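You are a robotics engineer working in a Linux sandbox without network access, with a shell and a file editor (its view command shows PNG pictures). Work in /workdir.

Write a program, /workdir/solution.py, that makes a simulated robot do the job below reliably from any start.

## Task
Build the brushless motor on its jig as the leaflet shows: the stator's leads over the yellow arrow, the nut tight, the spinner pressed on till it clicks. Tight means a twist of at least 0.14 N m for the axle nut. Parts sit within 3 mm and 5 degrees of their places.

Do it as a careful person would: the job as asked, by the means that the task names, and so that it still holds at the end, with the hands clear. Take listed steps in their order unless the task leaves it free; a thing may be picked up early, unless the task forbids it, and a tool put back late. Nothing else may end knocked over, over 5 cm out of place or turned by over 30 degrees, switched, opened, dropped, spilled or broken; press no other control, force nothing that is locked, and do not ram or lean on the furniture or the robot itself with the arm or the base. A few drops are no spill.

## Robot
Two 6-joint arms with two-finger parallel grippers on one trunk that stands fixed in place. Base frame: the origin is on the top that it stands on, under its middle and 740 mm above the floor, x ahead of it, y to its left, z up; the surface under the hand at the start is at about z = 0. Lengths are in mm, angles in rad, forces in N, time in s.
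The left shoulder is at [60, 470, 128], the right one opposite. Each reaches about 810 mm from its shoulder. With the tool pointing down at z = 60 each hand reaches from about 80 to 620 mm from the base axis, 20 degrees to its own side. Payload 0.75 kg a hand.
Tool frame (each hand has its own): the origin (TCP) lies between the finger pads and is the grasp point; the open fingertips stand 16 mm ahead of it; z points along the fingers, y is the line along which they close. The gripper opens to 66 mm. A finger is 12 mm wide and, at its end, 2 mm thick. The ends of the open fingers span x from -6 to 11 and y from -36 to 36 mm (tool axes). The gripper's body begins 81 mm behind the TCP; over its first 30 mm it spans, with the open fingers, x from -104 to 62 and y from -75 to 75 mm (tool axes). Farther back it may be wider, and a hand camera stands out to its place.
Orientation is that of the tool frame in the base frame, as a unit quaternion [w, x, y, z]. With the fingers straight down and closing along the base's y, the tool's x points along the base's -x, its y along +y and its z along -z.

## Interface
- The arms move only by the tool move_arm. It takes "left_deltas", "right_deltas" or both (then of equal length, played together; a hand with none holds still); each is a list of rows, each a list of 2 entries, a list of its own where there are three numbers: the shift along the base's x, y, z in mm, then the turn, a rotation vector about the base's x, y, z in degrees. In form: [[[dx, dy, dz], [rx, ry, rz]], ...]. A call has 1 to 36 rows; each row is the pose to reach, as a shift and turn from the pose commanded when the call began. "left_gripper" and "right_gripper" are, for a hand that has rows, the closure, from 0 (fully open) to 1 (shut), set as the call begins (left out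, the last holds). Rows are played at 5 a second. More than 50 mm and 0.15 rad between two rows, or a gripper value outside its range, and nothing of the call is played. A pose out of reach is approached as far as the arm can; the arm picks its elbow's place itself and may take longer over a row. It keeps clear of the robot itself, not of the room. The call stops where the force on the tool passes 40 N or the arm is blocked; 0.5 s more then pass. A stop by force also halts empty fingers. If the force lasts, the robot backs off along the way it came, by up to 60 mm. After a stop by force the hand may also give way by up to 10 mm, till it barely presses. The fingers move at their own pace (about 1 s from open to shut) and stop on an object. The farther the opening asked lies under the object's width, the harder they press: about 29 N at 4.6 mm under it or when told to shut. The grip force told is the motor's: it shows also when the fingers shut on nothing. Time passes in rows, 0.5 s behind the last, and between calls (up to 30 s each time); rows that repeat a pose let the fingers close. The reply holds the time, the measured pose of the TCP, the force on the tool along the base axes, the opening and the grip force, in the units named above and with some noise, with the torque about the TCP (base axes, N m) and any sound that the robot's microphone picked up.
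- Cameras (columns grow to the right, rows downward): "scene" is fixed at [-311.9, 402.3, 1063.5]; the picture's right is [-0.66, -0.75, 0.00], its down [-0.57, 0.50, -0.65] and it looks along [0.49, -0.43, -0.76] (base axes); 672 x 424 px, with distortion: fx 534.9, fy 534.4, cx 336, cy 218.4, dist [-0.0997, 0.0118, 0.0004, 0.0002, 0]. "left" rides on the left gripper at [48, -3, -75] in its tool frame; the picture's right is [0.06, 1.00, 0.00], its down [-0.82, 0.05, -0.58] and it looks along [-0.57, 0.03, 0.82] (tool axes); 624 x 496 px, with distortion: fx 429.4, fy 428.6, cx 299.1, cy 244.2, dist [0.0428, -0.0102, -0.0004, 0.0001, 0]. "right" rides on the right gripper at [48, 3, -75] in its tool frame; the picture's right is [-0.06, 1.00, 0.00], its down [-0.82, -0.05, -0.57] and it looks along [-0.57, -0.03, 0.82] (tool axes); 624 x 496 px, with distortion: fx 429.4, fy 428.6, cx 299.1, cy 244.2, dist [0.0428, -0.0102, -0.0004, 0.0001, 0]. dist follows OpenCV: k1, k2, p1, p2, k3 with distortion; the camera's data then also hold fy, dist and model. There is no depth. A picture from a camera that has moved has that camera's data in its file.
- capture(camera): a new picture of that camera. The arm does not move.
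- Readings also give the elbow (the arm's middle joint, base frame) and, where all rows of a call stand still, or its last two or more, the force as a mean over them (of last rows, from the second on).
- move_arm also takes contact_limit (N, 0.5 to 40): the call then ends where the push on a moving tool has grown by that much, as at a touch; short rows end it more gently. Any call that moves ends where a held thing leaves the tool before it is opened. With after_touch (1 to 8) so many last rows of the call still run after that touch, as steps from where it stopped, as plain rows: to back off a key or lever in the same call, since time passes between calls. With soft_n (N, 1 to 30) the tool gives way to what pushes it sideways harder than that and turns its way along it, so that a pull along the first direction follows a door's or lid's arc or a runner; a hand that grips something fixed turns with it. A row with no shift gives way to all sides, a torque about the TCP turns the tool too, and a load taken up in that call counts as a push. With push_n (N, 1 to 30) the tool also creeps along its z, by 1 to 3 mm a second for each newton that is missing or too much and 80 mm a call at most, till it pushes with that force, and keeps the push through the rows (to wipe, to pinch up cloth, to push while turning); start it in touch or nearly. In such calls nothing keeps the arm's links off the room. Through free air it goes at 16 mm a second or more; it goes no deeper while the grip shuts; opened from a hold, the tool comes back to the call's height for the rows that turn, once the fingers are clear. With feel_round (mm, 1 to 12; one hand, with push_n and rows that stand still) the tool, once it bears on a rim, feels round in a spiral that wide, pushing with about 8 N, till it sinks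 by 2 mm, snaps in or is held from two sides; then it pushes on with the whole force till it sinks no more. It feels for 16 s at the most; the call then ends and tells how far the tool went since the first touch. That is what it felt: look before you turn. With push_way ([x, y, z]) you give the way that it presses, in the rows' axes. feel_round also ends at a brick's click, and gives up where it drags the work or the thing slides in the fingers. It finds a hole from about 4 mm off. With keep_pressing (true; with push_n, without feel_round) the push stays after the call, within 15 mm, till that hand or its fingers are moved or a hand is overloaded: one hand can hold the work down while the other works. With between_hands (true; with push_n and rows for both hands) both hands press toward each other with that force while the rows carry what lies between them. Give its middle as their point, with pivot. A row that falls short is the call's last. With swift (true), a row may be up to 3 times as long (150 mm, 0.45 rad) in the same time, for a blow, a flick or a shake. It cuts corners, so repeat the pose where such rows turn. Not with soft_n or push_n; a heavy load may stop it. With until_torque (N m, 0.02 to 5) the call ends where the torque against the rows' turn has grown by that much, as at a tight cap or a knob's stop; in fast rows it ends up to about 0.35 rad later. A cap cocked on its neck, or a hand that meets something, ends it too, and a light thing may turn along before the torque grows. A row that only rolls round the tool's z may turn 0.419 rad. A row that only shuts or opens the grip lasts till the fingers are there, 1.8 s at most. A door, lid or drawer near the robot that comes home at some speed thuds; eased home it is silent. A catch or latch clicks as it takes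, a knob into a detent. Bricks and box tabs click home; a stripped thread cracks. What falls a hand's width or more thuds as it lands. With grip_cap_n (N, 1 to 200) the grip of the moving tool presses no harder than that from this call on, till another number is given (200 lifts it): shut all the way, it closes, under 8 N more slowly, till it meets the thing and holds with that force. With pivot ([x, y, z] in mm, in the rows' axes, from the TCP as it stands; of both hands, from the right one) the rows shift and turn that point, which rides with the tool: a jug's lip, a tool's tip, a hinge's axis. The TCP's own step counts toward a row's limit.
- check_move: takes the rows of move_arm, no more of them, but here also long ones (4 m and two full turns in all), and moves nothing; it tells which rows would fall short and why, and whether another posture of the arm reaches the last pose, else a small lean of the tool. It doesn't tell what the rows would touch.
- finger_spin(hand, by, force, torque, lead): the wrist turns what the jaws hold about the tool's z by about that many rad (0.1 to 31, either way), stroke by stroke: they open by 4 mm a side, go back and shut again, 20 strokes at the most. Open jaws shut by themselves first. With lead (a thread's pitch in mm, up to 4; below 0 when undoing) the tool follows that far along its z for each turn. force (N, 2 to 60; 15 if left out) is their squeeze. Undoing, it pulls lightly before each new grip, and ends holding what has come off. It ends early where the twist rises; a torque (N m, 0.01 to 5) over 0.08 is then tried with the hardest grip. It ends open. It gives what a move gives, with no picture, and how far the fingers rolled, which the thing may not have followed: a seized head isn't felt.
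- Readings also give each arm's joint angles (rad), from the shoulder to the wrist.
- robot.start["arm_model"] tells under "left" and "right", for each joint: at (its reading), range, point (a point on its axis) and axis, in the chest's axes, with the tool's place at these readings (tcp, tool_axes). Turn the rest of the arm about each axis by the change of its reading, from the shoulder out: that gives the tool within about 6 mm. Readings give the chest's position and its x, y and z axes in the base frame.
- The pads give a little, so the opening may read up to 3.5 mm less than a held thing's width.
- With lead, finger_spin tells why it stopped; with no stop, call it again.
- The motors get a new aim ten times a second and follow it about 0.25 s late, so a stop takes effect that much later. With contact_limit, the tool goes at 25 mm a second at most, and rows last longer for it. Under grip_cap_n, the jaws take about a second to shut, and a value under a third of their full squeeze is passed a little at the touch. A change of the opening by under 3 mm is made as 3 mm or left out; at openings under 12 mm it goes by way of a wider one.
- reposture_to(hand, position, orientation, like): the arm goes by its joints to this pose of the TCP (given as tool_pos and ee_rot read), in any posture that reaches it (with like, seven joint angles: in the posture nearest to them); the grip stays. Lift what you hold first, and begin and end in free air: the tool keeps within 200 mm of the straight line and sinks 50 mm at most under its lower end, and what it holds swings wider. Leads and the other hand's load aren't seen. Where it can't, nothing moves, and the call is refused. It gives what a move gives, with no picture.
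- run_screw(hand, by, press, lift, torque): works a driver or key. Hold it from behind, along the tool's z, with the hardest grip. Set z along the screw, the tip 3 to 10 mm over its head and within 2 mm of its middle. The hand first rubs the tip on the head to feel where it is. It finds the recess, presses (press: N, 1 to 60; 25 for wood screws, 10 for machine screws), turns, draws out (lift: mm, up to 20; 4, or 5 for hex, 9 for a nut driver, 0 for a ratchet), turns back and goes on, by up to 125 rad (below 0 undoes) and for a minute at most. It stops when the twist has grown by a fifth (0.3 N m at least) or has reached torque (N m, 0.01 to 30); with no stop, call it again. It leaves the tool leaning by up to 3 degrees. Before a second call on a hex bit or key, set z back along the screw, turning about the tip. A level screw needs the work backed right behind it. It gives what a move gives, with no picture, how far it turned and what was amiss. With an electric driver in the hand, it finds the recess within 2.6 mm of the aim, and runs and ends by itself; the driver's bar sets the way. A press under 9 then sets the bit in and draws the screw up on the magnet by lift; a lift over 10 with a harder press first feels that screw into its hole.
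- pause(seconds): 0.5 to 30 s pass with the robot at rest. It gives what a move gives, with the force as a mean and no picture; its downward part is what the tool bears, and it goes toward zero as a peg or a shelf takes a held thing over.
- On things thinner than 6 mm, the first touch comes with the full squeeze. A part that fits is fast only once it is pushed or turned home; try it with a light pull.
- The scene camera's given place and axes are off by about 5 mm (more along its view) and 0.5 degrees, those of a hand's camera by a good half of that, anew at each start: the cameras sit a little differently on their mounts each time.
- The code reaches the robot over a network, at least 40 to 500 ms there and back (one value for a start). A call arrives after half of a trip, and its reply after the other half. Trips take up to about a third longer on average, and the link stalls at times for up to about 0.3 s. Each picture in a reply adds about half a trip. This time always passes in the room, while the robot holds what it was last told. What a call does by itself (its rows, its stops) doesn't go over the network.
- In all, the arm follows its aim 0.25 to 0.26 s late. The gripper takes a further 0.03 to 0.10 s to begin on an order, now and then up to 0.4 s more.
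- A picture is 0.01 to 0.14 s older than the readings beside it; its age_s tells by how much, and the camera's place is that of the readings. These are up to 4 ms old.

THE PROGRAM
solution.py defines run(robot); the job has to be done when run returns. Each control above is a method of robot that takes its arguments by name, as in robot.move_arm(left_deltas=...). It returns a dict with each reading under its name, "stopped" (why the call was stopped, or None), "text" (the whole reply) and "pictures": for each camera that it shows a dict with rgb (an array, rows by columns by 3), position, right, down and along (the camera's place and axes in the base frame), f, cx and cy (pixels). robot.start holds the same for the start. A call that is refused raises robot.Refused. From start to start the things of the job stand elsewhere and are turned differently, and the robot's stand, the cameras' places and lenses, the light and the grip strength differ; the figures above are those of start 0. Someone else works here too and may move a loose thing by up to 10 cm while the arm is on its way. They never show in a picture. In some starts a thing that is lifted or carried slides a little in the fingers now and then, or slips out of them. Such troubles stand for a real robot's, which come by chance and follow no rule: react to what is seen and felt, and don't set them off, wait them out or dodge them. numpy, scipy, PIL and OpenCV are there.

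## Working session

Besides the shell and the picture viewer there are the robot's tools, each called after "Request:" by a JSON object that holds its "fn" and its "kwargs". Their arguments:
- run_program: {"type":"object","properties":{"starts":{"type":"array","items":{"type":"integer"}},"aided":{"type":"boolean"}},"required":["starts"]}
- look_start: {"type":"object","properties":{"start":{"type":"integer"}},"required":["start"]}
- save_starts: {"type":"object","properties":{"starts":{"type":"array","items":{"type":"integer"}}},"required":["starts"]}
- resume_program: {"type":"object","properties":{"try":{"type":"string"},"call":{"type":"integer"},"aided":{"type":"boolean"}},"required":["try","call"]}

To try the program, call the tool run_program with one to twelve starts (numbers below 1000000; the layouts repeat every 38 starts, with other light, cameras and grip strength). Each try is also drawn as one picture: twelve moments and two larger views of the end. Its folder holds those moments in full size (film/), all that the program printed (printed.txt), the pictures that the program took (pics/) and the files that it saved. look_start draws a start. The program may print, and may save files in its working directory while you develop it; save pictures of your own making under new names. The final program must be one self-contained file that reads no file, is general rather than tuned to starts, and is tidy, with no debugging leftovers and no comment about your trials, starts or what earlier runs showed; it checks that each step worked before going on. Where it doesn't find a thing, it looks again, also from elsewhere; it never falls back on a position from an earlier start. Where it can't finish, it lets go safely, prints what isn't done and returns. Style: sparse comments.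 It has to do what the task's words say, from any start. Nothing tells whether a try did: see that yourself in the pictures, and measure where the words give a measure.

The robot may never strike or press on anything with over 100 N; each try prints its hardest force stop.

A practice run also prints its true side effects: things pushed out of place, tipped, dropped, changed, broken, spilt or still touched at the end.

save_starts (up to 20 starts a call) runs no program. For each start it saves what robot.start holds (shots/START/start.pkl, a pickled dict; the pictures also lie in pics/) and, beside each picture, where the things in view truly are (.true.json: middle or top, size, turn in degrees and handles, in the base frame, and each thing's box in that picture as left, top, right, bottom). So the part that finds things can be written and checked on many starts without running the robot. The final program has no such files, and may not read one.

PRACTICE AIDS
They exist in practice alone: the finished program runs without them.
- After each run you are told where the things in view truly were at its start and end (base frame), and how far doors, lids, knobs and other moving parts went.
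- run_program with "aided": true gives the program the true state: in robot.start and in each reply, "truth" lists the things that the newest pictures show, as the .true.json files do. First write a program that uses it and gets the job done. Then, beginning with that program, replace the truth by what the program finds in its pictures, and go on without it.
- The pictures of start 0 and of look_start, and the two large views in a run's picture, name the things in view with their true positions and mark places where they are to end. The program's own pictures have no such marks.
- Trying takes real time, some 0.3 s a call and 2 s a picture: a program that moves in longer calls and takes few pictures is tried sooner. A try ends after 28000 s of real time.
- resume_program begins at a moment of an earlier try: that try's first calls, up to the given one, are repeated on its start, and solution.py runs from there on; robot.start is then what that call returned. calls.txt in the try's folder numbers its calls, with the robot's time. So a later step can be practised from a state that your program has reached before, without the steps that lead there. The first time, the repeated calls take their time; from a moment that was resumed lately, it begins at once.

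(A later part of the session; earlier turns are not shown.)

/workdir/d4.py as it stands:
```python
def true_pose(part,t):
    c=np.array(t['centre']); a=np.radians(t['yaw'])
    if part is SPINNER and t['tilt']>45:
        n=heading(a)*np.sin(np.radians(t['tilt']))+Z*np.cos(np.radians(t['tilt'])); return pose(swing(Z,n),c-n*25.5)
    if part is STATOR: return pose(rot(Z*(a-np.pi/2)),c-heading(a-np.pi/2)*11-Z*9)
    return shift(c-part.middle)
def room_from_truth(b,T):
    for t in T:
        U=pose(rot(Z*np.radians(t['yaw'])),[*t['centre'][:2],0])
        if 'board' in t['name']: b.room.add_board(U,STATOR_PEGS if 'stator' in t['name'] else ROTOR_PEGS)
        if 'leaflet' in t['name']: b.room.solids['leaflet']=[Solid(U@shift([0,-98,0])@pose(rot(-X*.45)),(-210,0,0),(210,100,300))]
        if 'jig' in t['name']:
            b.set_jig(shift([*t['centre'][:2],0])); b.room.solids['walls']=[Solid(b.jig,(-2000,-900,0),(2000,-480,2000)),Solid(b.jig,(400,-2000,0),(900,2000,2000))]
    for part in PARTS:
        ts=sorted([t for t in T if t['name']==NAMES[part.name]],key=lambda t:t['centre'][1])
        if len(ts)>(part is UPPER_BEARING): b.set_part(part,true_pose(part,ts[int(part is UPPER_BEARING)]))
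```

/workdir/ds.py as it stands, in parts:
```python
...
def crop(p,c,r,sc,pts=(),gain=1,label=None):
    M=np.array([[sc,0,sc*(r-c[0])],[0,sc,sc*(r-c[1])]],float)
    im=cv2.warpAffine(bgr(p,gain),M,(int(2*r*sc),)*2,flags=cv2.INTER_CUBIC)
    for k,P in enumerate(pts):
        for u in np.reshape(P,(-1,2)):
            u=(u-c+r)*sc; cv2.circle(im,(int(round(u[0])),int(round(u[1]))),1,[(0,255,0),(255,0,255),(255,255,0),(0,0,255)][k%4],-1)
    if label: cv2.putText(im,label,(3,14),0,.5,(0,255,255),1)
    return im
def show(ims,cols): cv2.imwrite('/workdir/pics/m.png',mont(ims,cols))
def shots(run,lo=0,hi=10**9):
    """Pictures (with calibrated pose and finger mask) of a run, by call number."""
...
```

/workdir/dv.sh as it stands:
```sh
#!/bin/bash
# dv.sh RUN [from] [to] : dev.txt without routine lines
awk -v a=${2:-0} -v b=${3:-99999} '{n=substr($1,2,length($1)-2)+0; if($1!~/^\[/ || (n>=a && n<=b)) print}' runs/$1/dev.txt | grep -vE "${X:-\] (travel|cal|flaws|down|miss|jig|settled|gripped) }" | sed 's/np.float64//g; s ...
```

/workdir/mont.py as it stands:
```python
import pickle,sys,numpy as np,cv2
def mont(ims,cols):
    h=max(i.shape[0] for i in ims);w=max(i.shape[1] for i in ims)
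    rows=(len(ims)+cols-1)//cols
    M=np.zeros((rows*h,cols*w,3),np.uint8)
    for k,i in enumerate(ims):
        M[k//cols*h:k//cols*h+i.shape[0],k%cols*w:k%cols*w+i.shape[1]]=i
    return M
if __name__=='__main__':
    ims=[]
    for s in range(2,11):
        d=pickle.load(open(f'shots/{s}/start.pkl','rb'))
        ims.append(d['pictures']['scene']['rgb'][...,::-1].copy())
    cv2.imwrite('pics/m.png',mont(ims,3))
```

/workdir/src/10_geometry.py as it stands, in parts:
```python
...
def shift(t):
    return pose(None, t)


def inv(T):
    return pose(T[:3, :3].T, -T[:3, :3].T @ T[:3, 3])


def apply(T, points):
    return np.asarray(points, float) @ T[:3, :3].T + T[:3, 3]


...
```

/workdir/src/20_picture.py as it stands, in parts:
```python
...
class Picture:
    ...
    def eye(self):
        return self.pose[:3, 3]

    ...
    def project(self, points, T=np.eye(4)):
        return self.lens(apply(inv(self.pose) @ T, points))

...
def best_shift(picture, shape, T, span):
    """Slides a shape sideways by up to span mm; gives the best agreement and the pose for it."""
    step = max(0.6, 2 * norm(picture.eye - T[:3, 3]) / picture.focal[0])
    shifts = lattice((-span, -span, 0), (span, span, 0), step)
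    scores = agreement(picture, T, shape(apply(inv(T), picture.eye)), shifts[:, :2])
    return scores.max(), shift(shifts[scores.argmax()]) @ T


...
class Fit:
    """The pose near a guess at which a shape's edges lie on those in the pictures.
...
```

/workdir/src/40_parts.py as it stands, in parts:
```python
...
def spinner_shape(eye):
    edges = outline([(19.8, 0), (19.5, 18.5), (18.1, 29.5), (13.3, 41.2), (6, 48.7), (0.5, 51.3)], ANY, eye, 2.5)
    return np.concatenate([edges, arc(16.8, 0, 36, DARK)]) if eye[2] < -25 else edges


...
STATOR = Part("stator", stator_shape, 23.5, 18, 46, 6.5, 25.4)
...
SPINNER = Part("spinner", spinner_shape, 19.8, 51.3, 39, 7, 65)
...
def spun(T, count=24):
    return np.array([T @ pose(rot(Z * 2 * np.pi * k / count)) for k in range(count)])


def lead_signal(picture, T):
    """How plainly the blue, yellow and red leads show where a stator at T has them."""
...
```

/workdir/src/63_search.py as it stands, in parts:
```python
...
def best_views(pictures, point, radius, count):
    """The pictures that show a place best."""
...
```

```bash
cd /workdir && cat > c5.py <<'E'
from ds import *
ims=[]
for run,ns in (('018_start39',(113,116,119)),('018_start47',(113,116,119))):
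    P,d=shots(run,110,120); F={}
    for m,name,pts,hits,q,T in d['fits']:
        if m in ns and 'stator' in name and hits>F.get(m,(0,))[0]: F[m]=(hits,T)
    for p in P:
        T=F[p.n][1]; print(run,p.n,np.array([lead_signal(p,S) for S in spun(T,12)]))
        ims.append(crop(p,p.project(apply(T,STATOR.middle)),120,1.5,[]))
show(ims,3)
E
python3 c5.py; ./dv.sh 018_start69 380 | grep -vE "take|hold|locate" | head -70
```

```text
018_start39 113 [ 0.02  0.07  0.   -0.   -0.   -0.    0.01 -0.02  0.01  0.   -0.27 -0.02]
018_start39 116 [ 0.01 -0.15  0.11 -0.    0.   -0.   -0.    0.   -0.   -0.01 -0.    0.  ]
018_start39 119 [-0.   -0.13  0.15 -0.    0.   -0.01 -0.01  0.01  0.   -0.01  0.01  0.  ]
018_start47 113 [ 0.47 -0.02 -0.   -0.06 -0.01  0.04 -0.02  0.01 -0.01 -0.01  0.01  0.  ]
018_start47 116 [-0.19 -0.02 -0.   -0.05  0.01  0.   -0.    0.    0.   -0.    0.    0.16]
018_start47 119 [ 0.2  -0.09 -0.04 -0.12 -0.03  0.   -0.   -0.    0.01 -0.01  0.01  0.01]
[383] inspect collar 60 0.95 [-0.5 -0.2  0.7 -0.2 -0.1 -0.0] truth [0.3 0.2 1.1] T0/0
[383] ===== nut
[387] grasps [(0.4, 0, 39), (0.4, 0, 39), (0.4, 0, 39), (0.4, 0, 39), (0.4, 0, 39), (0.4, 0, 39), (0.5, 0, 39), (0.5, 0, 39), (0.5, 0, 39), (0.5, 0, 39), (0.5, 0, 39), (0
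[408] stroke True 0.01 1.74 84.66 0.04 [-4.1 -3.4 13.0] 24.0 None [ -0.4   0.4 104.0]
[413] nut grip 24.3 14.6 [ 0.6 -0.4 -0.5 -0.2  0.1 -0.1] [5.3 7.1 0.1]
[415] stroke True -2.71 2.71 83.58 0.01 [ 2.7  2.7 -1.5] 23.5 None [ -0.6   1.8 104.9]
[421] nut grip 24.3 16.1 [ 0.0 -0.4 -0.0 -0.7 -0.2  0.5] [-4.1 -5.2 -0.8]
[423] stroke True -2.71 2.71 82.5 -0.02 [-1.6 -1.5  2.0] 24.3 None [ -1.3   0.0 101.1]
[429] nut grip 23.5 14.5 [-0.5 -0.5  0.4 -0.1  0.6  0.5] [ 7.6  7.6 -0.7]
[431] stroke True -2.71 2.72 81.42 0.06 [ 2.9  2.4 -2.3] 23.5 None [ -1.0  -0.1 100.5]
[438] nut grip 24.3 15.2 [-0.8 -0.6  0.8 -0.3  0.6 -0.0] [0.6 1.5 1.2]
[440] stroke True -2.72 2.71 80.34 0.06 [-2.4 -2.4  0.2] 24.3 None [-1.2 -0.4 99.0]
[445] nut grip 24.0 14.7 [-0.4 -0.4 -0.5 -0.6  0.5 -0.6] [0.6 0.0 2.9]
[447] stroke True -2.72 2.68 79.27 0.29 [ 1.6  1.0 -0.1] 23.5 None [-0.9  0.7 99.0]
[455] nut grip 24.3 15.9 [ 0.6 -0.4 -0.6 -0.4  0.8  0.1] [-3.0 -4.0 -0.8]
[456] stroke False -2.71 -2.37 79.2 -0.1 [0.2 1.1 1.1] 23.5 stopped in row 4 (right hand): the torque grew by the amount asked; the commanded pose is now the measured one
[465] nut grip 24.0 32.7 [-0.2 -0.4  0.2 -0.7 -0.6  0.2] [-5.5 -6.8  0.4]
[487] wrench 0.04 [  0.0   0.0   3.0  14.0  14.0  11.0  10.0  13.0   9.0   5.0  -3.0 -12.0  -2.0  -3.0   0.0   2.0  -1.0  -9.0   6.0   9.0   3.0   9.0   3.0  15.0] 23.0
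[488] stroke False -2.44 -1.16 78.94 -0.06 [-1.0 -1.6  0.5] 0.0 stopped in row 10 (right hand): the held thing left the tool; the commanded pose is now the measured one [
[494] nut grip 0.0 23.8 [ 7.6 -1.4 -8.9  1.3  1.0 -0.0] [13.3 11.6 -0.1]
[494] TROUBLE the nut has come off the axle
[503] inspect nut 71 0.79 [-0.6 -0.5  1.7  0.3  0.0 -0.0] truth [-0.2 -1.   1.2] T0/0
[513] nut grip 24.3 15.2 [ 0.2 -0.2 -0.3  0.3 -0.1  0.1] [4.3 3.4 1.7]
[514] stroke False -2.69 -2.39 79.61 -0.14 [-0.7  0.4 -0.1] 23.5 stopped in row 4 (right hand): the torque grew by the amount asked; the commanded pose is now the measure
[522] nut grip 24.0 32.8 [ 0.7 -0.3 -1.1  0.4  0.1 -0.1] [-2.1 -4.4  0.6]
[544] wrench 0.03 [ 0.0  0.0  5.0 14.0 15.0 16.0 13.0 14.0 11.0 15.0 13.0  5.0 -4.0 -4.0 -4.0 -4.0 -2.0  3.0 -4.0  0.0  7.0 10.0 10.0 14.0] 23.0
[545] stroke False -2.45 -1.84 79.49 -0.01 [4.6 1.3 1.3] 0.0 stopped in row 7 (right hand): the torque grew by the amount asked; the commanded pose is now the measured on
[558] nut grip 24.0 33.0 [-0.3 -0.3 -0.1 -0.0  0.2 -0.2] [2.0 3.9 0.5]
[580] wrench 0.03 [  0.0   0.0  10.0  12.0  23.0  13.0  17.0  16.0  14.0  14.0  12.0   2.0   0.0   2.0  -2.0   4.0   4.0 -10.0  -2.0  -4.0  -6.0   3.0   1.0  11.0] 23.2
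[581] stroke False -2.42 -2.35 79.47 -0.07 [-1.9 -2.2  0.0] 23.2 stopped in row 3 (right hand): the torque grew by the amount asked; the commanded pose is now the measure
[594] nut grip 24.0 33.1 [-1.5 -0.4 -0.5 -0.1 -0.2 -0.1] [-2.1 -2.6 -0.5]
[616] wrench 0.03 [ 0.0  0.0  1.0 12.0 19.0 17.0 17.0 19.0 10.0 21.0 12.0 10.0  4.0 -1.0 13.0  5.0  6.0 -5.0 -1.0 -1.0 -2.0 -8.0 -5.0 -7.0] 23.2
[625] inspect nut 73 0.81 [-0.5 -0.5  1.7  0.2  0.0  0.0] truth [0.6 0.2 1.2] T0/0
[625] ===== spinner
[638] find spinner [(0.5, ([ 278.0, -277.0,   13.0])), (0.47, ([401.0,  20.0,  29.0])), (0.47, ([ 292.0, -117.0,   17.0]))]
[845] find spinner [(0.49, ([410.0,  33.0,  30.0])), (0.49, ([ 247.0, -477.0,   18.0])), (0.43, ([ 432.0, -402.0,   25.0]))]
[893] find spinner [(0.49, ([ 247.0, -477.0,   18.0])), (0.43, ([ 432.0, -402.0,   25.0])), (0.37, ([270.0,  -6.0,   8.0]))]
[893] found spinner 0.49 [-2.5 -2.  -1.1] T99/91
[896] grasps [(5.7, 40, 54), (6.0, 32, 54), (6.6, 25, 54), (6.7, 34, 54), (6.8, 32, 54), (7.3, 28, 54), (7.3, 28, 54), (7.6, 17, 54), (8.1, 25, 54), (8.3, 21, 54), (8.4, 
[1057] TROUBLE the spinner cannot be lined up with the axle
[1127] time 2255.39 256.97
```

View /workdir/pics/m.png

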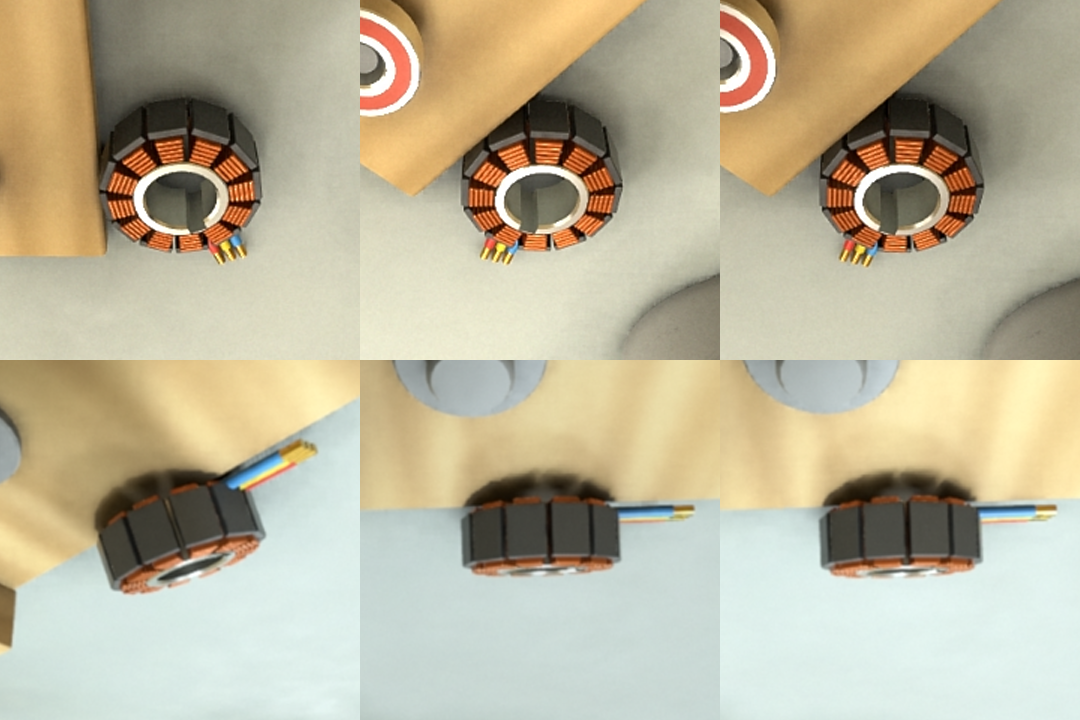

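```bash
cd /workdir && X=zzz ./dv.sh 018_start69 894 | head -42 | cut -c1-150; X=zzz ./dv.sh 018_start69 1055 | tail -12;  cat > c6.py <<'E'
from ds import *
import sys
exec(open('d4.py').read())
ims=[]
for run in sys.argv[1:]:
    P,d=shots(run,'survey'); P=[p for p in P if p.n>d['survey'][0]]; L=d['log']
    t=[t for l in L if l[0]<=d['survey'][1] for t in l[3].get('truth',[]) if 'spinner' in t['name']][-1]; j=[t for t in d['start']['truth'] if 'jig' in t['name']][0]
    T=(d['jig0']@shift(-np.r_[j['centre'][:2],0]) if 'jig0' in d else np.eye(4))@true_pose(SPINNER,t)
    V=best_views(P,apply(T,SPINNER.middle),20,4)
    for p in V:
        f=Fit([p],spinner_shape,T,[2,2,2,.05,.05,.001],(5,3,2)); 
        ims.append(crop(p,p.project(apply(T,SPINNER.middle)),55,2.3,[p.project(spinner_shape(apply(inv(f.pose),p.eye))[::2,0],f.pose)],1,f'{f.quality:.2f} {best_shift(p,spinner_shape,f.pose,2)[0]:.2f}'))
    ims+=[ims[-1]*0]*(4-len(V))
show(ims,8)
E
python3 c6.py 018_start39 018_start69 018_start42 018_start47 012_start35 012_start1
```

```text
[895] travel right [ 207.7 -478.3  115.5] 8 True [-4.5  1.4 -1.9] None
[896] locate spinner 68 0.89 [ 0.0  1.2  2.6  6.0 -2.3  0.0] truth [-2.1  0.7  0.3] T92/91
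[896] grasps [(5.7, 40, 54), (6.0, 32, 54), (6.6, 25, 54), (6.7, 34, 54), (6.8, 32, 54), (7.3, 28, 54), (7.3, 28, 54), (7.6, 17, 54), (8.1, 25, 54), (
[899] travel right [ 253.0 -456.0   52.1] 16 True [-3.2 -1.6 -0.8] None
[900] take spinner 37 0.57 [ 2.0  0.5  0.4  2.4 -2.3 -0.5] truth [-1.   0.7  0.4] T89/91
[902] take spinner 53 0.8 [0.1 0.1 0.5 1.2 0.0 0.2] truth [-0.6  1.1  0.8] T88/91
[904] settled True [-0.2 -0.3  0.0  0.6 -0.5 -0.5] [1.2 1.5 2.6]
[905] gripped 36.5 32.9 [-0.3 -0.5  0.6  0.6 -0.7 -0.4] [1.1 0.7 3.1]
[907] hold spinner 36.5 45 0.9 [ 0.9 -0.6 -0.5 -1.7 -0.8 -0.3] truth [-0.3  0.1  1.7] T89/90
[909] travel right [ 325.2 -154.0  127.8] 29 True [  6.7 -12.2 -11.3] None
[910] hold spinner 36.5 46 0.96 [-0.2 -0.4  0.1 -2.2  1.3 -0.0] truth [-0.7 -0.7 -0. ] T6/8
[910] jig 2 0.5 [-13.1  25.6  -0.3  -0.0   0.0  -8.5]
[910] miss [  5.9 -14.1  -1.5  -5.5   2.4  -3.2]
[917] hold spinner 36.5 46 0.96 [ 0.0 -0.0 -0.0  0.5 -0.2  8.6] truth [-0.3 -0.3  0.1] T0/2
[917] jig 0 0.0 [0.0 0.0 0.0 0.0 0.0 0.0]
[917] miss [-0.3 -0.0 -1.6  0.1 -0.3  8.5]
[922] hold spinner 36.5 42 0.86 [-0.3 -0.2  0.0 -0.3  0.4  8.6] truth [-0.4 -0.   0.4] T0/2
[922] jig 0 0.0 [0.0 0.0 0.0 0.0 0.0 0.0]
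[922] miss [-0.6  0.2  0.8 -0.0  0.3  8.6]
[937] hold spinner 36.5 47 0.96 [-0.0 -0.1 -0.0 -0.1 -0.0  0.0] truth [ 0.4 -0.6  1.2] T1/3
[937] jig 0 0.0 [0.0 0.0 0.0 0.0 0.0 0.0]
[937] miss [ 7.4 -8.1 -0.4 -1.4 -0.5  1.4]
[947] hold spinner 36.5 45 0.92 [ 0.1  0.0  0.0  0.1 -0.1 -0.0] truth [ 0.8 -0.6  1.8] T0/2
[947] jig 0 0.0 [0.0 0.0 0.0 0.0 0.0 0.0]
[947] miss [-0.3 -0.3  0.2  0.0 -0.0  1.2]
[947] down 24.17 False [-0.3 -0.3 31.2  0.0 -0.0  1.2] [ 0.7 -0.1 -2.8] 36.5 None
[948] hold spinner 36.5 45 0.92 [ 0.1  0.1  0.0  0.1 -0.1 -0.0] truth [ 0.9 -0.6  1.8] T0/2
[948] jig 0 0.0 [0.0 0.0 0.0 0.0 0.0 0.0]
[948] miss [-0.1 -0.3 -4.0  0.1 -0.1  1.2]
[963] hold spinner 36.5 42 0.86 [ 0.1  0.0  0.0  0.0 -0.1  0.0] truth [ 0.6 -1.2  1.5] T1/2
[963] jig 0 0.0 [0.0 0.0 0.0 0.0 0.0 0.0]
[963] miss [-0.2  0.2  0.6  0.3 -0.5  0.2]
[964] down 32.81 True [ 3.3  2.7 35.9  0.7 -0.1 -0.1] [-4.6 -5.9 -0.1] 36.5 None
[965] down 29.81 True [ 0.8 -0.0 29.6 -0.1 -0.6 -0.1] [1.0 1.7 1.3] 36.5 None
[966] down 26.81 True [-0.1 -0.3 27.4 -0.1  0.2 -0.0] [0.0 0.1 2.6] 36.5 None
[966] down 23.81 False [-0.1 -0.3 27.4 -0.1  0.2 -0.0] [0.0 0.1 2.6] 36.5 None
[967] hold spinner 36.5 45 0.92 [-0.2 -0.1 -0.0 -0.1  0.2 -0.0] truth [ 1.  -0.5  1.9] T0/2
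[967] jig 0 0.0 [0.0 0.0 0.0 0.0 0.0 0.0]
[967] miss [-0.3 -0.4 -4.2 -0.2  0.4 -0.2]
[974] hold spinner 36.5 43 0.86 [ 0.1  0.1  0.0  0.0 -0.2  8.6] truth [ 1.  -1.2  1.9] T0/2
[974] jig 0 0.0 [0.0 0.0 0.0 0.0 0.0 0.0]
[974] miss [-0.1  0.2 -0.1  0.3 -0.0  8.8]
[1097] travel right [ 143.1 -102.3   51.5] None False [186.3 -60.7  65.4] None
[1097] TROUBLE there is no way to take the spinner down
[1102] travel right [ 143.1 -102.3   51.5] None False [186.3 -60.7  65.4] None
[1102] TROUBLE there is no way to take the spinner down
[1107] travel right [ 143.1 -102.3   51.5] None False [186.3 -60.7  65.4] None
[1107] TROUBLE there is no way to take the spinner down
[1112] travel right [ 143.1 -102.3   51.5] None False [186.3 -60.7  65.4] None
[1112] TROUBLE there is no way to take the spinner down
[1117] travel right [ 143.1 -102.3   51.5] None False [186.3 -60.7  65.4] None
[1120] travel left [330.0 450.0 260.0] 1 True [-0.7  0.4  0.3] None
[1127] travel right [ 330.0 -450.0  260.0] 26 True [-30.0 128.8  41.8] None
[1127] time 2255.39 256.97
```

View /workdir/pics/m.png

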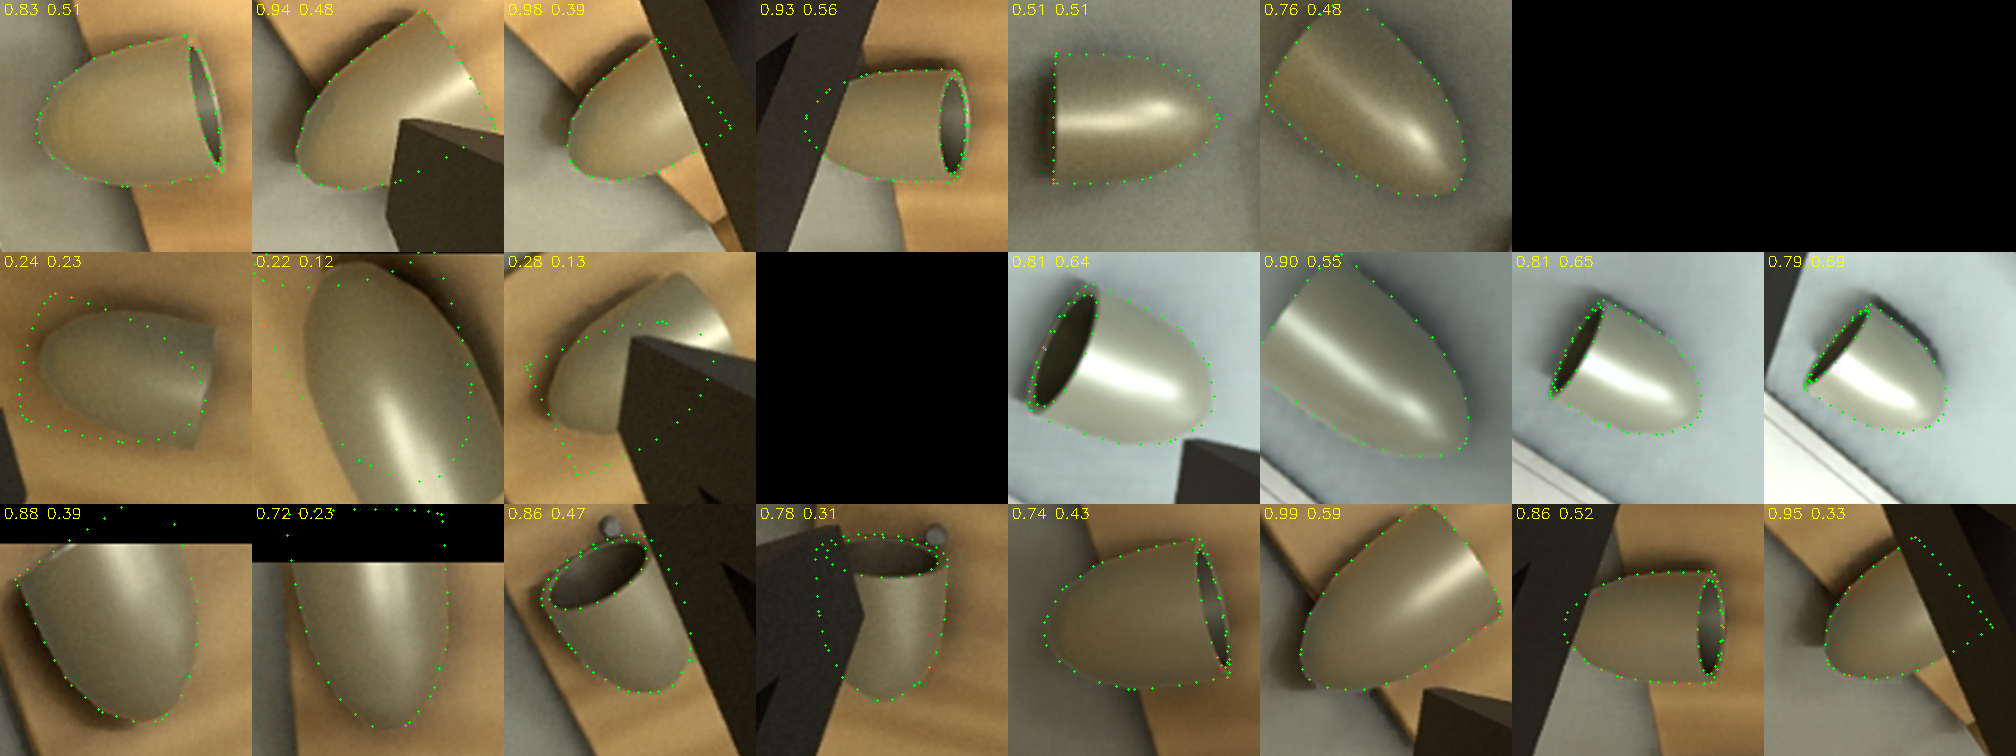

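```bash
cd /workdir; ls; wc -l src/*; cat build.sh
```

```text
a10.py
a5.py
a6.py
a7.py
a8.py
a9.py
an1.py
an2.py
an3.py
an4.py
an5.py
arm0.py
arm1.py
b1.py
b2.py
base1.py
build.sh
c1.py
c2.py
c3.py
c4.py
c5.py
c6.py
d1.py
d2.py
d3.py
d4.py
d5.py
d6.py
d7.py
devlog.py
ds.py
dv.sh
f1.py
f2.py
f3.py
f4.py
fv.py
jig0.py
jig1.py
jig2.py
jigfit.pkl
jigfit2.pkl
jigfit3.pkl
kin.py
lg.py
mont.py
o1.py
o1a.txt
o1b.txt
odd.py
p1.py
p2.py
p3.py
pics
probe.pkl
r1.py
r2.py
r3.py
runs
s1.py
s2.py
s3.py
shots
solution.py
src
start0
t1.py
t2.py
t3.py
t4.py
tab.py
v.py
v1.py
v2.py
v3.py
vis.py
w1.py
  112 src/10_geometry.py
  239 src/20_picture.py
   71 src/30_jig.py
  130 src/40_parts.py
  296 src/50_hand.py
  125 src/60_room.py
   86 src/62_scene.py
  103 src/63_search.py
  174 src/65_moves.py
  195 src/70_bench.py
  149 src/75_handling.py
  191 src/80_job.py
 1871 total
#!/bin/bash
# build.sh final | build.sh [dev files]; lines ending in "#dev" are dropped from the final build
cd /workdir
if [ "$1" = final ]; then cat src/*.py | grep -v '#dev$' > solution.py; else cat src/*.py "$@" > solution.py; fi
python3 -c "import ast;ast.parse(open('solution.py').read())"
```

```bash
cd /workdir; cat src/00* src/10* src/20*
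```

```text
"""Builds the brushless motor on its jig. Lengths are in mm, angles in rad."""
import contextlib
import copy
import functools

import cv2
import numpy as np
from scipy.ndimage import gaussian_filter1d
from scipy.optimize import least_squares
from scipy.spatial.transform import Rotation

X, Y, Z = np.eye(3)
DOWN = np.diag([-1.0, 1.0, -1.0])


class Lost(Exception):
    """Something is missing that the job cannot do without."""


class Trouble(Exception):
    """A step did not work out."""


# ---------------------------------------------------------------- geometry

def rot(vector):
    return cv2.Rodrigues(np.asarray(vector, float))[0]


def rotvec(R):
    return Rotation.from_matrix(R).as_rotvec()


def pose(R=None, t=(0, 0, 0)):
    T = np.eye(4)
    T[:3, 3] = t
    if R is not None:
        T[:3, :3] = R
    return T


def shift(t):
    return pose(None, t)


def inv(T):
    return pose(T[:3, :3].T, -T[:3, :3].T @ T[:3, 3])


def apply(T, points):
    return np.asarray(points, float) @ T[:3, :3].T + T[:3, 3]


def nudged(T, step):
    return T @ pose(rot(step[3:]), step[:3])


def offset(A, B):
    """The step that takes pose A to pose B, in A's axes."""
    D = inv(A) @ B
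    return np.r_[D[:3, 3], rotvec(D[:3, :3])]


def norm(v):
    return np.linalg.norm(v, axis=-1)


def unit(v):
    return v / np.maximum(norm(v), 1e-9)[..., None]


def heading(angle):
    angle = np.asarray(angle, float)
    return np.stack([np.cos(angle), np.sin(angle), 0 * angle], -1)


def azimuth(v):
    return np.arctan2(v[1], v[0])


def wrap(angle):
    return (angle + np.pi) % (2 * np.pi) - np.pi


def swing(a, b):
    """The smallest rotation that takes direction a to direction b."""
    axis = np.cross(a, b)
    return rot(unit(axis) * np.arctan2(norm(axis), np.dot(a, b)))


def tilt(T):
    return np.arccos(np.clip(T[2, 2], -1, 1))


def slant(tools):
    return np.arccos(np.clip(-tools[..., 2, 2], -1, 1))


def orthonormal(M):
    u, _, vt = np.linalg.svd(M)
    return u @ vt


def lattice(low, high, step):
    axes = [np.linspace(a, b, int(np.ceil((b - a) / step)) + 1) for a, b in zip(low, high)]
    return np.stack(np.meshgrid(*axes), -1).reshape(-1, 3)


def facing(yaw, lean=0.0):
    """Tool axes: the camera looks toward yaw; the fingers lean that way from straight down."""
    return rot(Z * yaw) @ rot(-Y * lean) @ DOWN


# ---------------------------------------------------------------- pictures and edge fitting

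BLUE = np.array([-0.5, -0.5, 1.0])
DARK = np.array([-0.4, -0.4, -0.4])
WHITE = np.array([0.0, 0.0, 1.0])
WOOD = np.array([1.0, 0.0, -1.0])
RED = np.array([1.0, -1.5, 0.5])
BRASS = np.array([0.3, 0.5, -1.3])
COPPER = np.array([1.0, -0.6, -0.4])
ANY = np.zeros(3)


class Picture:
    def __init__(self, data):
        self.rgb = np.asarray(data["rgb"], np.float32)
        self.size = np.array(self.rgb.shape[1::-1])
        self.focal = np.array([data["f"], data.get("fy", data["f"])])
        self.centre = np.array([data["cx"], data["cy"]])
        self.dist = np.array(data.get("dist", np.zeros(5)), float)
        axes = np.column_stack([data["right"], data["down"], data["along"]])
        self.told = pose(orthonormal(axes), data["position"])
        self.pose = self.told
        self.free = np.pad(np.ones(self.size[::-1] - 2, np.float32), 1)
        self.slope_maps = {}

    @property
    def eye(self):
        return self.pose[:3, 3]

    def lens(self, P):
        depth = np.maximum(P[..., 2], 1e-3)
        x, y = np.clip(P[..., 0] / depth, -1.5, 1.5), np.clip(P[..., 1] / depth, -1.5, 1.5)
        k1, k2, p1, p2, k3 = self.dist
        r = x * x + y * y
        gain = 1 + r * (k1 + r * (k2 + r * k3))
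        return self.centre + self.focal * np.stack(
            [x * gain + 2 * p1 * x * y + p2 * (r + 2 * x * x),
             y * gain + p1 * (r + 2 * y * y) + 2 * p2 * x * y], -1)

    def project(self, points, T=np.eye(4)):
        return self.lens(apply(inv(self.pose) @ T, points))

    def at_height(self, pixels, z):
        K = np.array([[self.focal[0], 0, self.centre[0]], [0, self.focal[1], self.centre[1]], [0, 0, 1]])
        flat = cv2.undistortPoints(np.asarray(pixels, float).reshape(-1, 1, 2), K, self.dist)[:, 0]
        rays = np.c_[flat, np.ones(len(flat))] @ self.pose[:3, :3].T
        return self.eye + rays * ((z - self.eye[2]) / np.minimum(rays[:, 2], -1e-3))[:, None]

    def shows(self, pixels):
        return sample(self.free, pixels) > 0.99

    def hide(self, pixels, margin=3):
        hull = cv2.convexHull(np.round(pixels).astype(np.int32).reshape(-1, 2))
        cv2.fillConvexPoly(self.free, hull, 0)
        cv2.polylines(self.free, [hull], True, 0, 2 * margin)

    def without(self, T, radius, low, high):
        """This picture with a cylinder hidden."""
        view = copy.copy(self)
        view.free = self.free.copy()
        view.hide(self.project(np.concatenate([arc(radius, z, 16, ANY)[:, 0] for z in (low, high)]), T))
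        return view

    def slopes(self, colour):
        """The gradient of a colour at each pixel, as a complex number."""
        key = tuple(colour)
        if key not in self.slope_maps:
            if any(key):
                smooth = cv2.GaussianBlur(self.rgb @ np.float32(colour), (0, 0), 1.3)
                down, right = np.gradient(smooth)
                self.slope_maps[key] = np.complex64(right + 1j * down)
            else:
                maps = np.array([self.slopes(c) for c in (DARK, 1.5 * BLUE)])
                self.slope_maps[key] = np.where(abs(maps[0]) > abs(maps[1]), *maps)
        return self.slope_maps[key]


def sample(image, pixels):
    flat = np.asarray(pixels, np.float32).reshape(-1, 2)
    rows = np.zeros((-(-max(len(flat), 1) // 1024) * 1024, 2), np.float32)
    rows[:len(flat)] = flat
    values = cv2.remap(image, rows.reshape(-1, 1024, 2), None, cv2.INTER_LINEAR)
    return values.reshape(len(rows), -1)[:len(flat)].reshape(np.shape(pixels)[:-1] + image.shape[2:])


# A rim is an array of edge points, each with its place, its tangent, the way out of the
# thing, and the colour weights that are higher inside than outside.

def rim(points, along, out, colour):
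    return np.stack(np.broadcast_arrays(points, along, out, colour), 1).astype(float)


def line(a, b, count, out, colour):
    a, b = np.asarray(a, float), np.asarray(b, float)
    return rim(a + (b - a) * (np.arange(count)[:, None] + 0.5) / count, unit(b - a), out, colour)


def arc(radius, z, count, colour, start=0.0, end=2 * np.pi, centre=(0, 0, 0)):
    out = heading(start + (end - start) * (np.arange(count) + 0.5) / count)
    return rim(out * radius + Z * z + centre, np.cross(Z, out), out, colour)


def bore(radius, z, count, colour):
    return arc(radius, z, count, colour) * np.array([1, 1, -1, 1])[:, None]


def turned_away(edges, eye, limit=0.0):
    return edges[(unit(eye - edges[:, 0]) * edges[:, 2]).sum(1) < limit]


def flanks(radius, low, high, count, colour, eye):
    """The two straight sides of an upright cylinder's outline."""
    if norm(eye[:2]) < radius + 0.25 * abs(eye[2] - high):
        return np.zeros((0, 4, 3))
    outs = heading(azimuth(eye) + np.array([-1, 1]) * np.arccos(radius / norm(eye[:2])))
    return np.concatenate([line(o * radius + Z * low, o * radius + Z * high, count, o, colour) for o in outs])


def outline(profile, colour, eye, spacing=2.0):
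    """The outline of a convex turned shape, given as (radius, z) from its foot up."""
    corners = np.array(profile, float)
    faces = unit(np.diff(corners, axis=0))[:, ::-1] * [1, -1]
    faces = np.concatenate([[[0, -1]], faces, [[0, 1]]])
    edges = []
    for (r, z), below, above in zip(corners, faces, faces[1:]):
        ring = arc(r, z, int(2 * np.pi * r / spacing), colour)
        normals = [ring[:, 2] * face[0] + Z * face[1] for face in (below, above)]
        fronts = [((eye - ring[:, 0]) * n).sum(1) > 0 for n in normals]
        ring[:, 2] = unit(sum(normals))
        edges.append(ring[fronts[0] != fronts[1]])
    for a, b, face in zip(corners, corners[1:], faces[1:]):
        cosine = (face @ a - face[1] * eye[2]) / (face[0] * norm(eye[:2]) + 1e-9)
        length = norm(b - a) * norm(np.cross(unit(eye), Z))
        if abs(cosine) < 0.97 and length > spacing:
            for o in heading(azimuth(eye) + np.array([-1, 1]) * np.arccos(cosine)):
                edges.append(line(o * a[0] + Z * a[1], o * b[0] + Z * b[1], int(length / spacing),
                                  o * face[0] + Z * face[1], colour))
    return np.concatenate(edges)


def behind(points, eye, radius, low, high):
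    """Which points an upright cylinder round the origin hides."""
    rays = eye - points
    steps = (np.linspace(low, high, 12)[:, None] - points[:, 2]) / np.maximum(rays[:, 2], 1e-3)
    passed = points[:, :2] + steps[..., None] * rays[:, :2]
    return ((norm(passed) < radius) & (steps > 1e-3)).any(0)


def drawn(picture, T, edges):
    """Edge points in the picture, with their tangents and outward normals."""
    at, ahead, outside = picture.project(edges[:, 0] + 0.1 * np.array([0 * edges[:, 1], edges[:, 1], edges[:, 2]]), T)
    tangent = unit(ahead - at)
    normal = tangent[:, ::-1] * [-1, 1]
    return at, tangent, normal * np.where(((outside - at) * normal).sum(1) < 0, -1, 1)[:, None]


def agreement(picture, T, edges, shifts):
    """How well edges agree with the picture's, from 0 to 1, when moved by each of some level shifts."""
    at, _, normal = drawn(picture, T, edges)
    moves = np.float32([picture.project(edges[:, 0], shift(way) @ T) - at for way in (X, Y)])
    u, v = (np.clip(np.float32(shifts) @ moves[..., k] + np.float32(at[:, k] + 0.5), 0, picture.size[k] - 1)
            .astype(int) for k in (0, 1))
    index, total = v * picture.size[0] + u, 0
    for colour in np.unique(edges[:, 3], axis=0):
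        same = (edges[:, 3] == colour).all(1)
        slope = picture.slopes(colour).take(index[:, same]) * np.complex64(normal[same] @ [-1, 1j])
        strength = np.maximum((slope.real if colour.any() else abs(slope.real)) - abs(slope.imag), 0)
        total += (picture.free.take(index[:, same]) * strength / (strength + 4)).sum(1)
    return total / max(len(edges), 1) + np.zeros(len(shifts))


def best_shift(picture, shape, T, span):
    """Slides a shape sideways by up to span mm; gives the best agreement and the pose for it."""
    step = max(0.6, 2 * norm(picture.eye - T[:3, 3]) / picture.focal[0])
    shifts = lattice((-span, -span, 0), (span, span, 0), step)
    scores = agreement(picture, T, shape(apply(inv(T), picture.eye)), shifts[:, :2])
    return scores.max(), shift(shifts[scores.argmax()]) @ T


def find_edges(picture, T, edges, reach):
    """Looks across each edge point for the picture's edge, up to reach pixels away."""
    colour = edges[:, 3]
    at, tangent, normal = drawn(picture, T, edges)
    steps = np.arange(-reach - 2, reach + 2.1, 0.5)
    across = at[:, None] + normal[:, None] * steps[:, None]
    profile = sum(sample(picture.rgb, across + k * tangent[:, None]) for k in (-1, 0, 1)) / 3
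    slope = -2 * gaussian_filter1d(profile, 1.6, axis=1, order=1)
    strength = np.where(colour.any(1)[:, None], (slope * colour[:, None]).sum(2), 0.6 * norm(slope))
    seen = picture.shows(across)
    strength = np.where(seen, strength, 0)
    best = np.argmax((strength * (1 - 0.4 * (steps / (reach + 2)) ** 2))[:, 4:-4], 1) + 4
    before, peak, after = (strength[np.arange(len(at)), best + k] for k in (-1, 0, 1))
    fine = np.clip(0.5 * (before - after) / np.minimum(before - 2 * peak + after, -1e-6), -1, 1)
    found = at + normal * (steps[best] + 0.5 * fine)[:, None]
    sharp = (peak > 2.5) & (peak > 0.97 * np.maximum(before, after)) & (np.minimum(before, after) > 0)
    visible = seen[:, len(steps) // 2 - 4:len(steps) // 2 + 5].all(1)
    return found, normal, sharp & visible, visible


class Fit:
    """The pose near a guess at which a shape's edges lie on those in the pictures.

    Blur makes things look a little larger or smaller, so the edges may also move outward together.
    """

    def __init__(self, pictures, shape, guess, slack, reaches=(8, 5, 3, 2, 2), start=None):
        prior = np.diag(1 / np.r_[slack, 0.35] ** 2)
        T = guess if start is None else start
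        for reach in reaches:
            rows, misses, self.visible = [np.zeros((0, 7))], [np.zeros(0)], 0
            for picture in pictures:
                edges = shape(apply(inv(T), picture.eye))
                found, normal, good, visible = find_edges(picture, T, edges, reach)
                points, normal = edges[good, 0], normal[good]
                at = picture.project(points, T)
                moves = ((picture.project(points + 0.01 * np.eye(3)[:, None], T) - at) * normal).sum(2).T * 100
                rows.append(np.c_[moves, np.cross(points, moves), np.ones(len(at))])
                misses.append(((at - found[good]) * normal).sum(1))
                self.visible += visible.sum()
            A, miss = np.concatenate(rows), np.concatenate(misses)
            drift, step = np.r_[offset(guess, T), 0], np.zeros(7)
            for scale in np.geomspace(reach, max(0.45, reach / 5), 6):
                weight = 1 / (1 + ((miss + A @ step) / scale) ** 2) / 0.7 ** 2
                info = A.T @ (A * weight[:, None])
                step = -np.linalg.solve(info + prior, A.T @ (weight * miss) + prior @ drift)
            T = nudged(T, step[:6])
        self.pose, self.slack, self.eye = T, slack, pictures[0].eye
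        self.info = info[:6, :6] - np.outer(info[:6, 6], info[6, :6]) / (info[6, 6] + prior[6, 6])
        self.hits = int((abs(miss + A @ step) < max(1.0, 140 / norm(self.eye - T[:3, 3]))).sum())
        self.quality = self.hits / max(self.visible, 1)


def most_hits(fits):
    return max(fits, key=lambda fit: fit.hits)


def highest(candidates):
    return max(candidates, key=lambda candidate: candidate[0])cat: 'src/00*': No such file or directory
```

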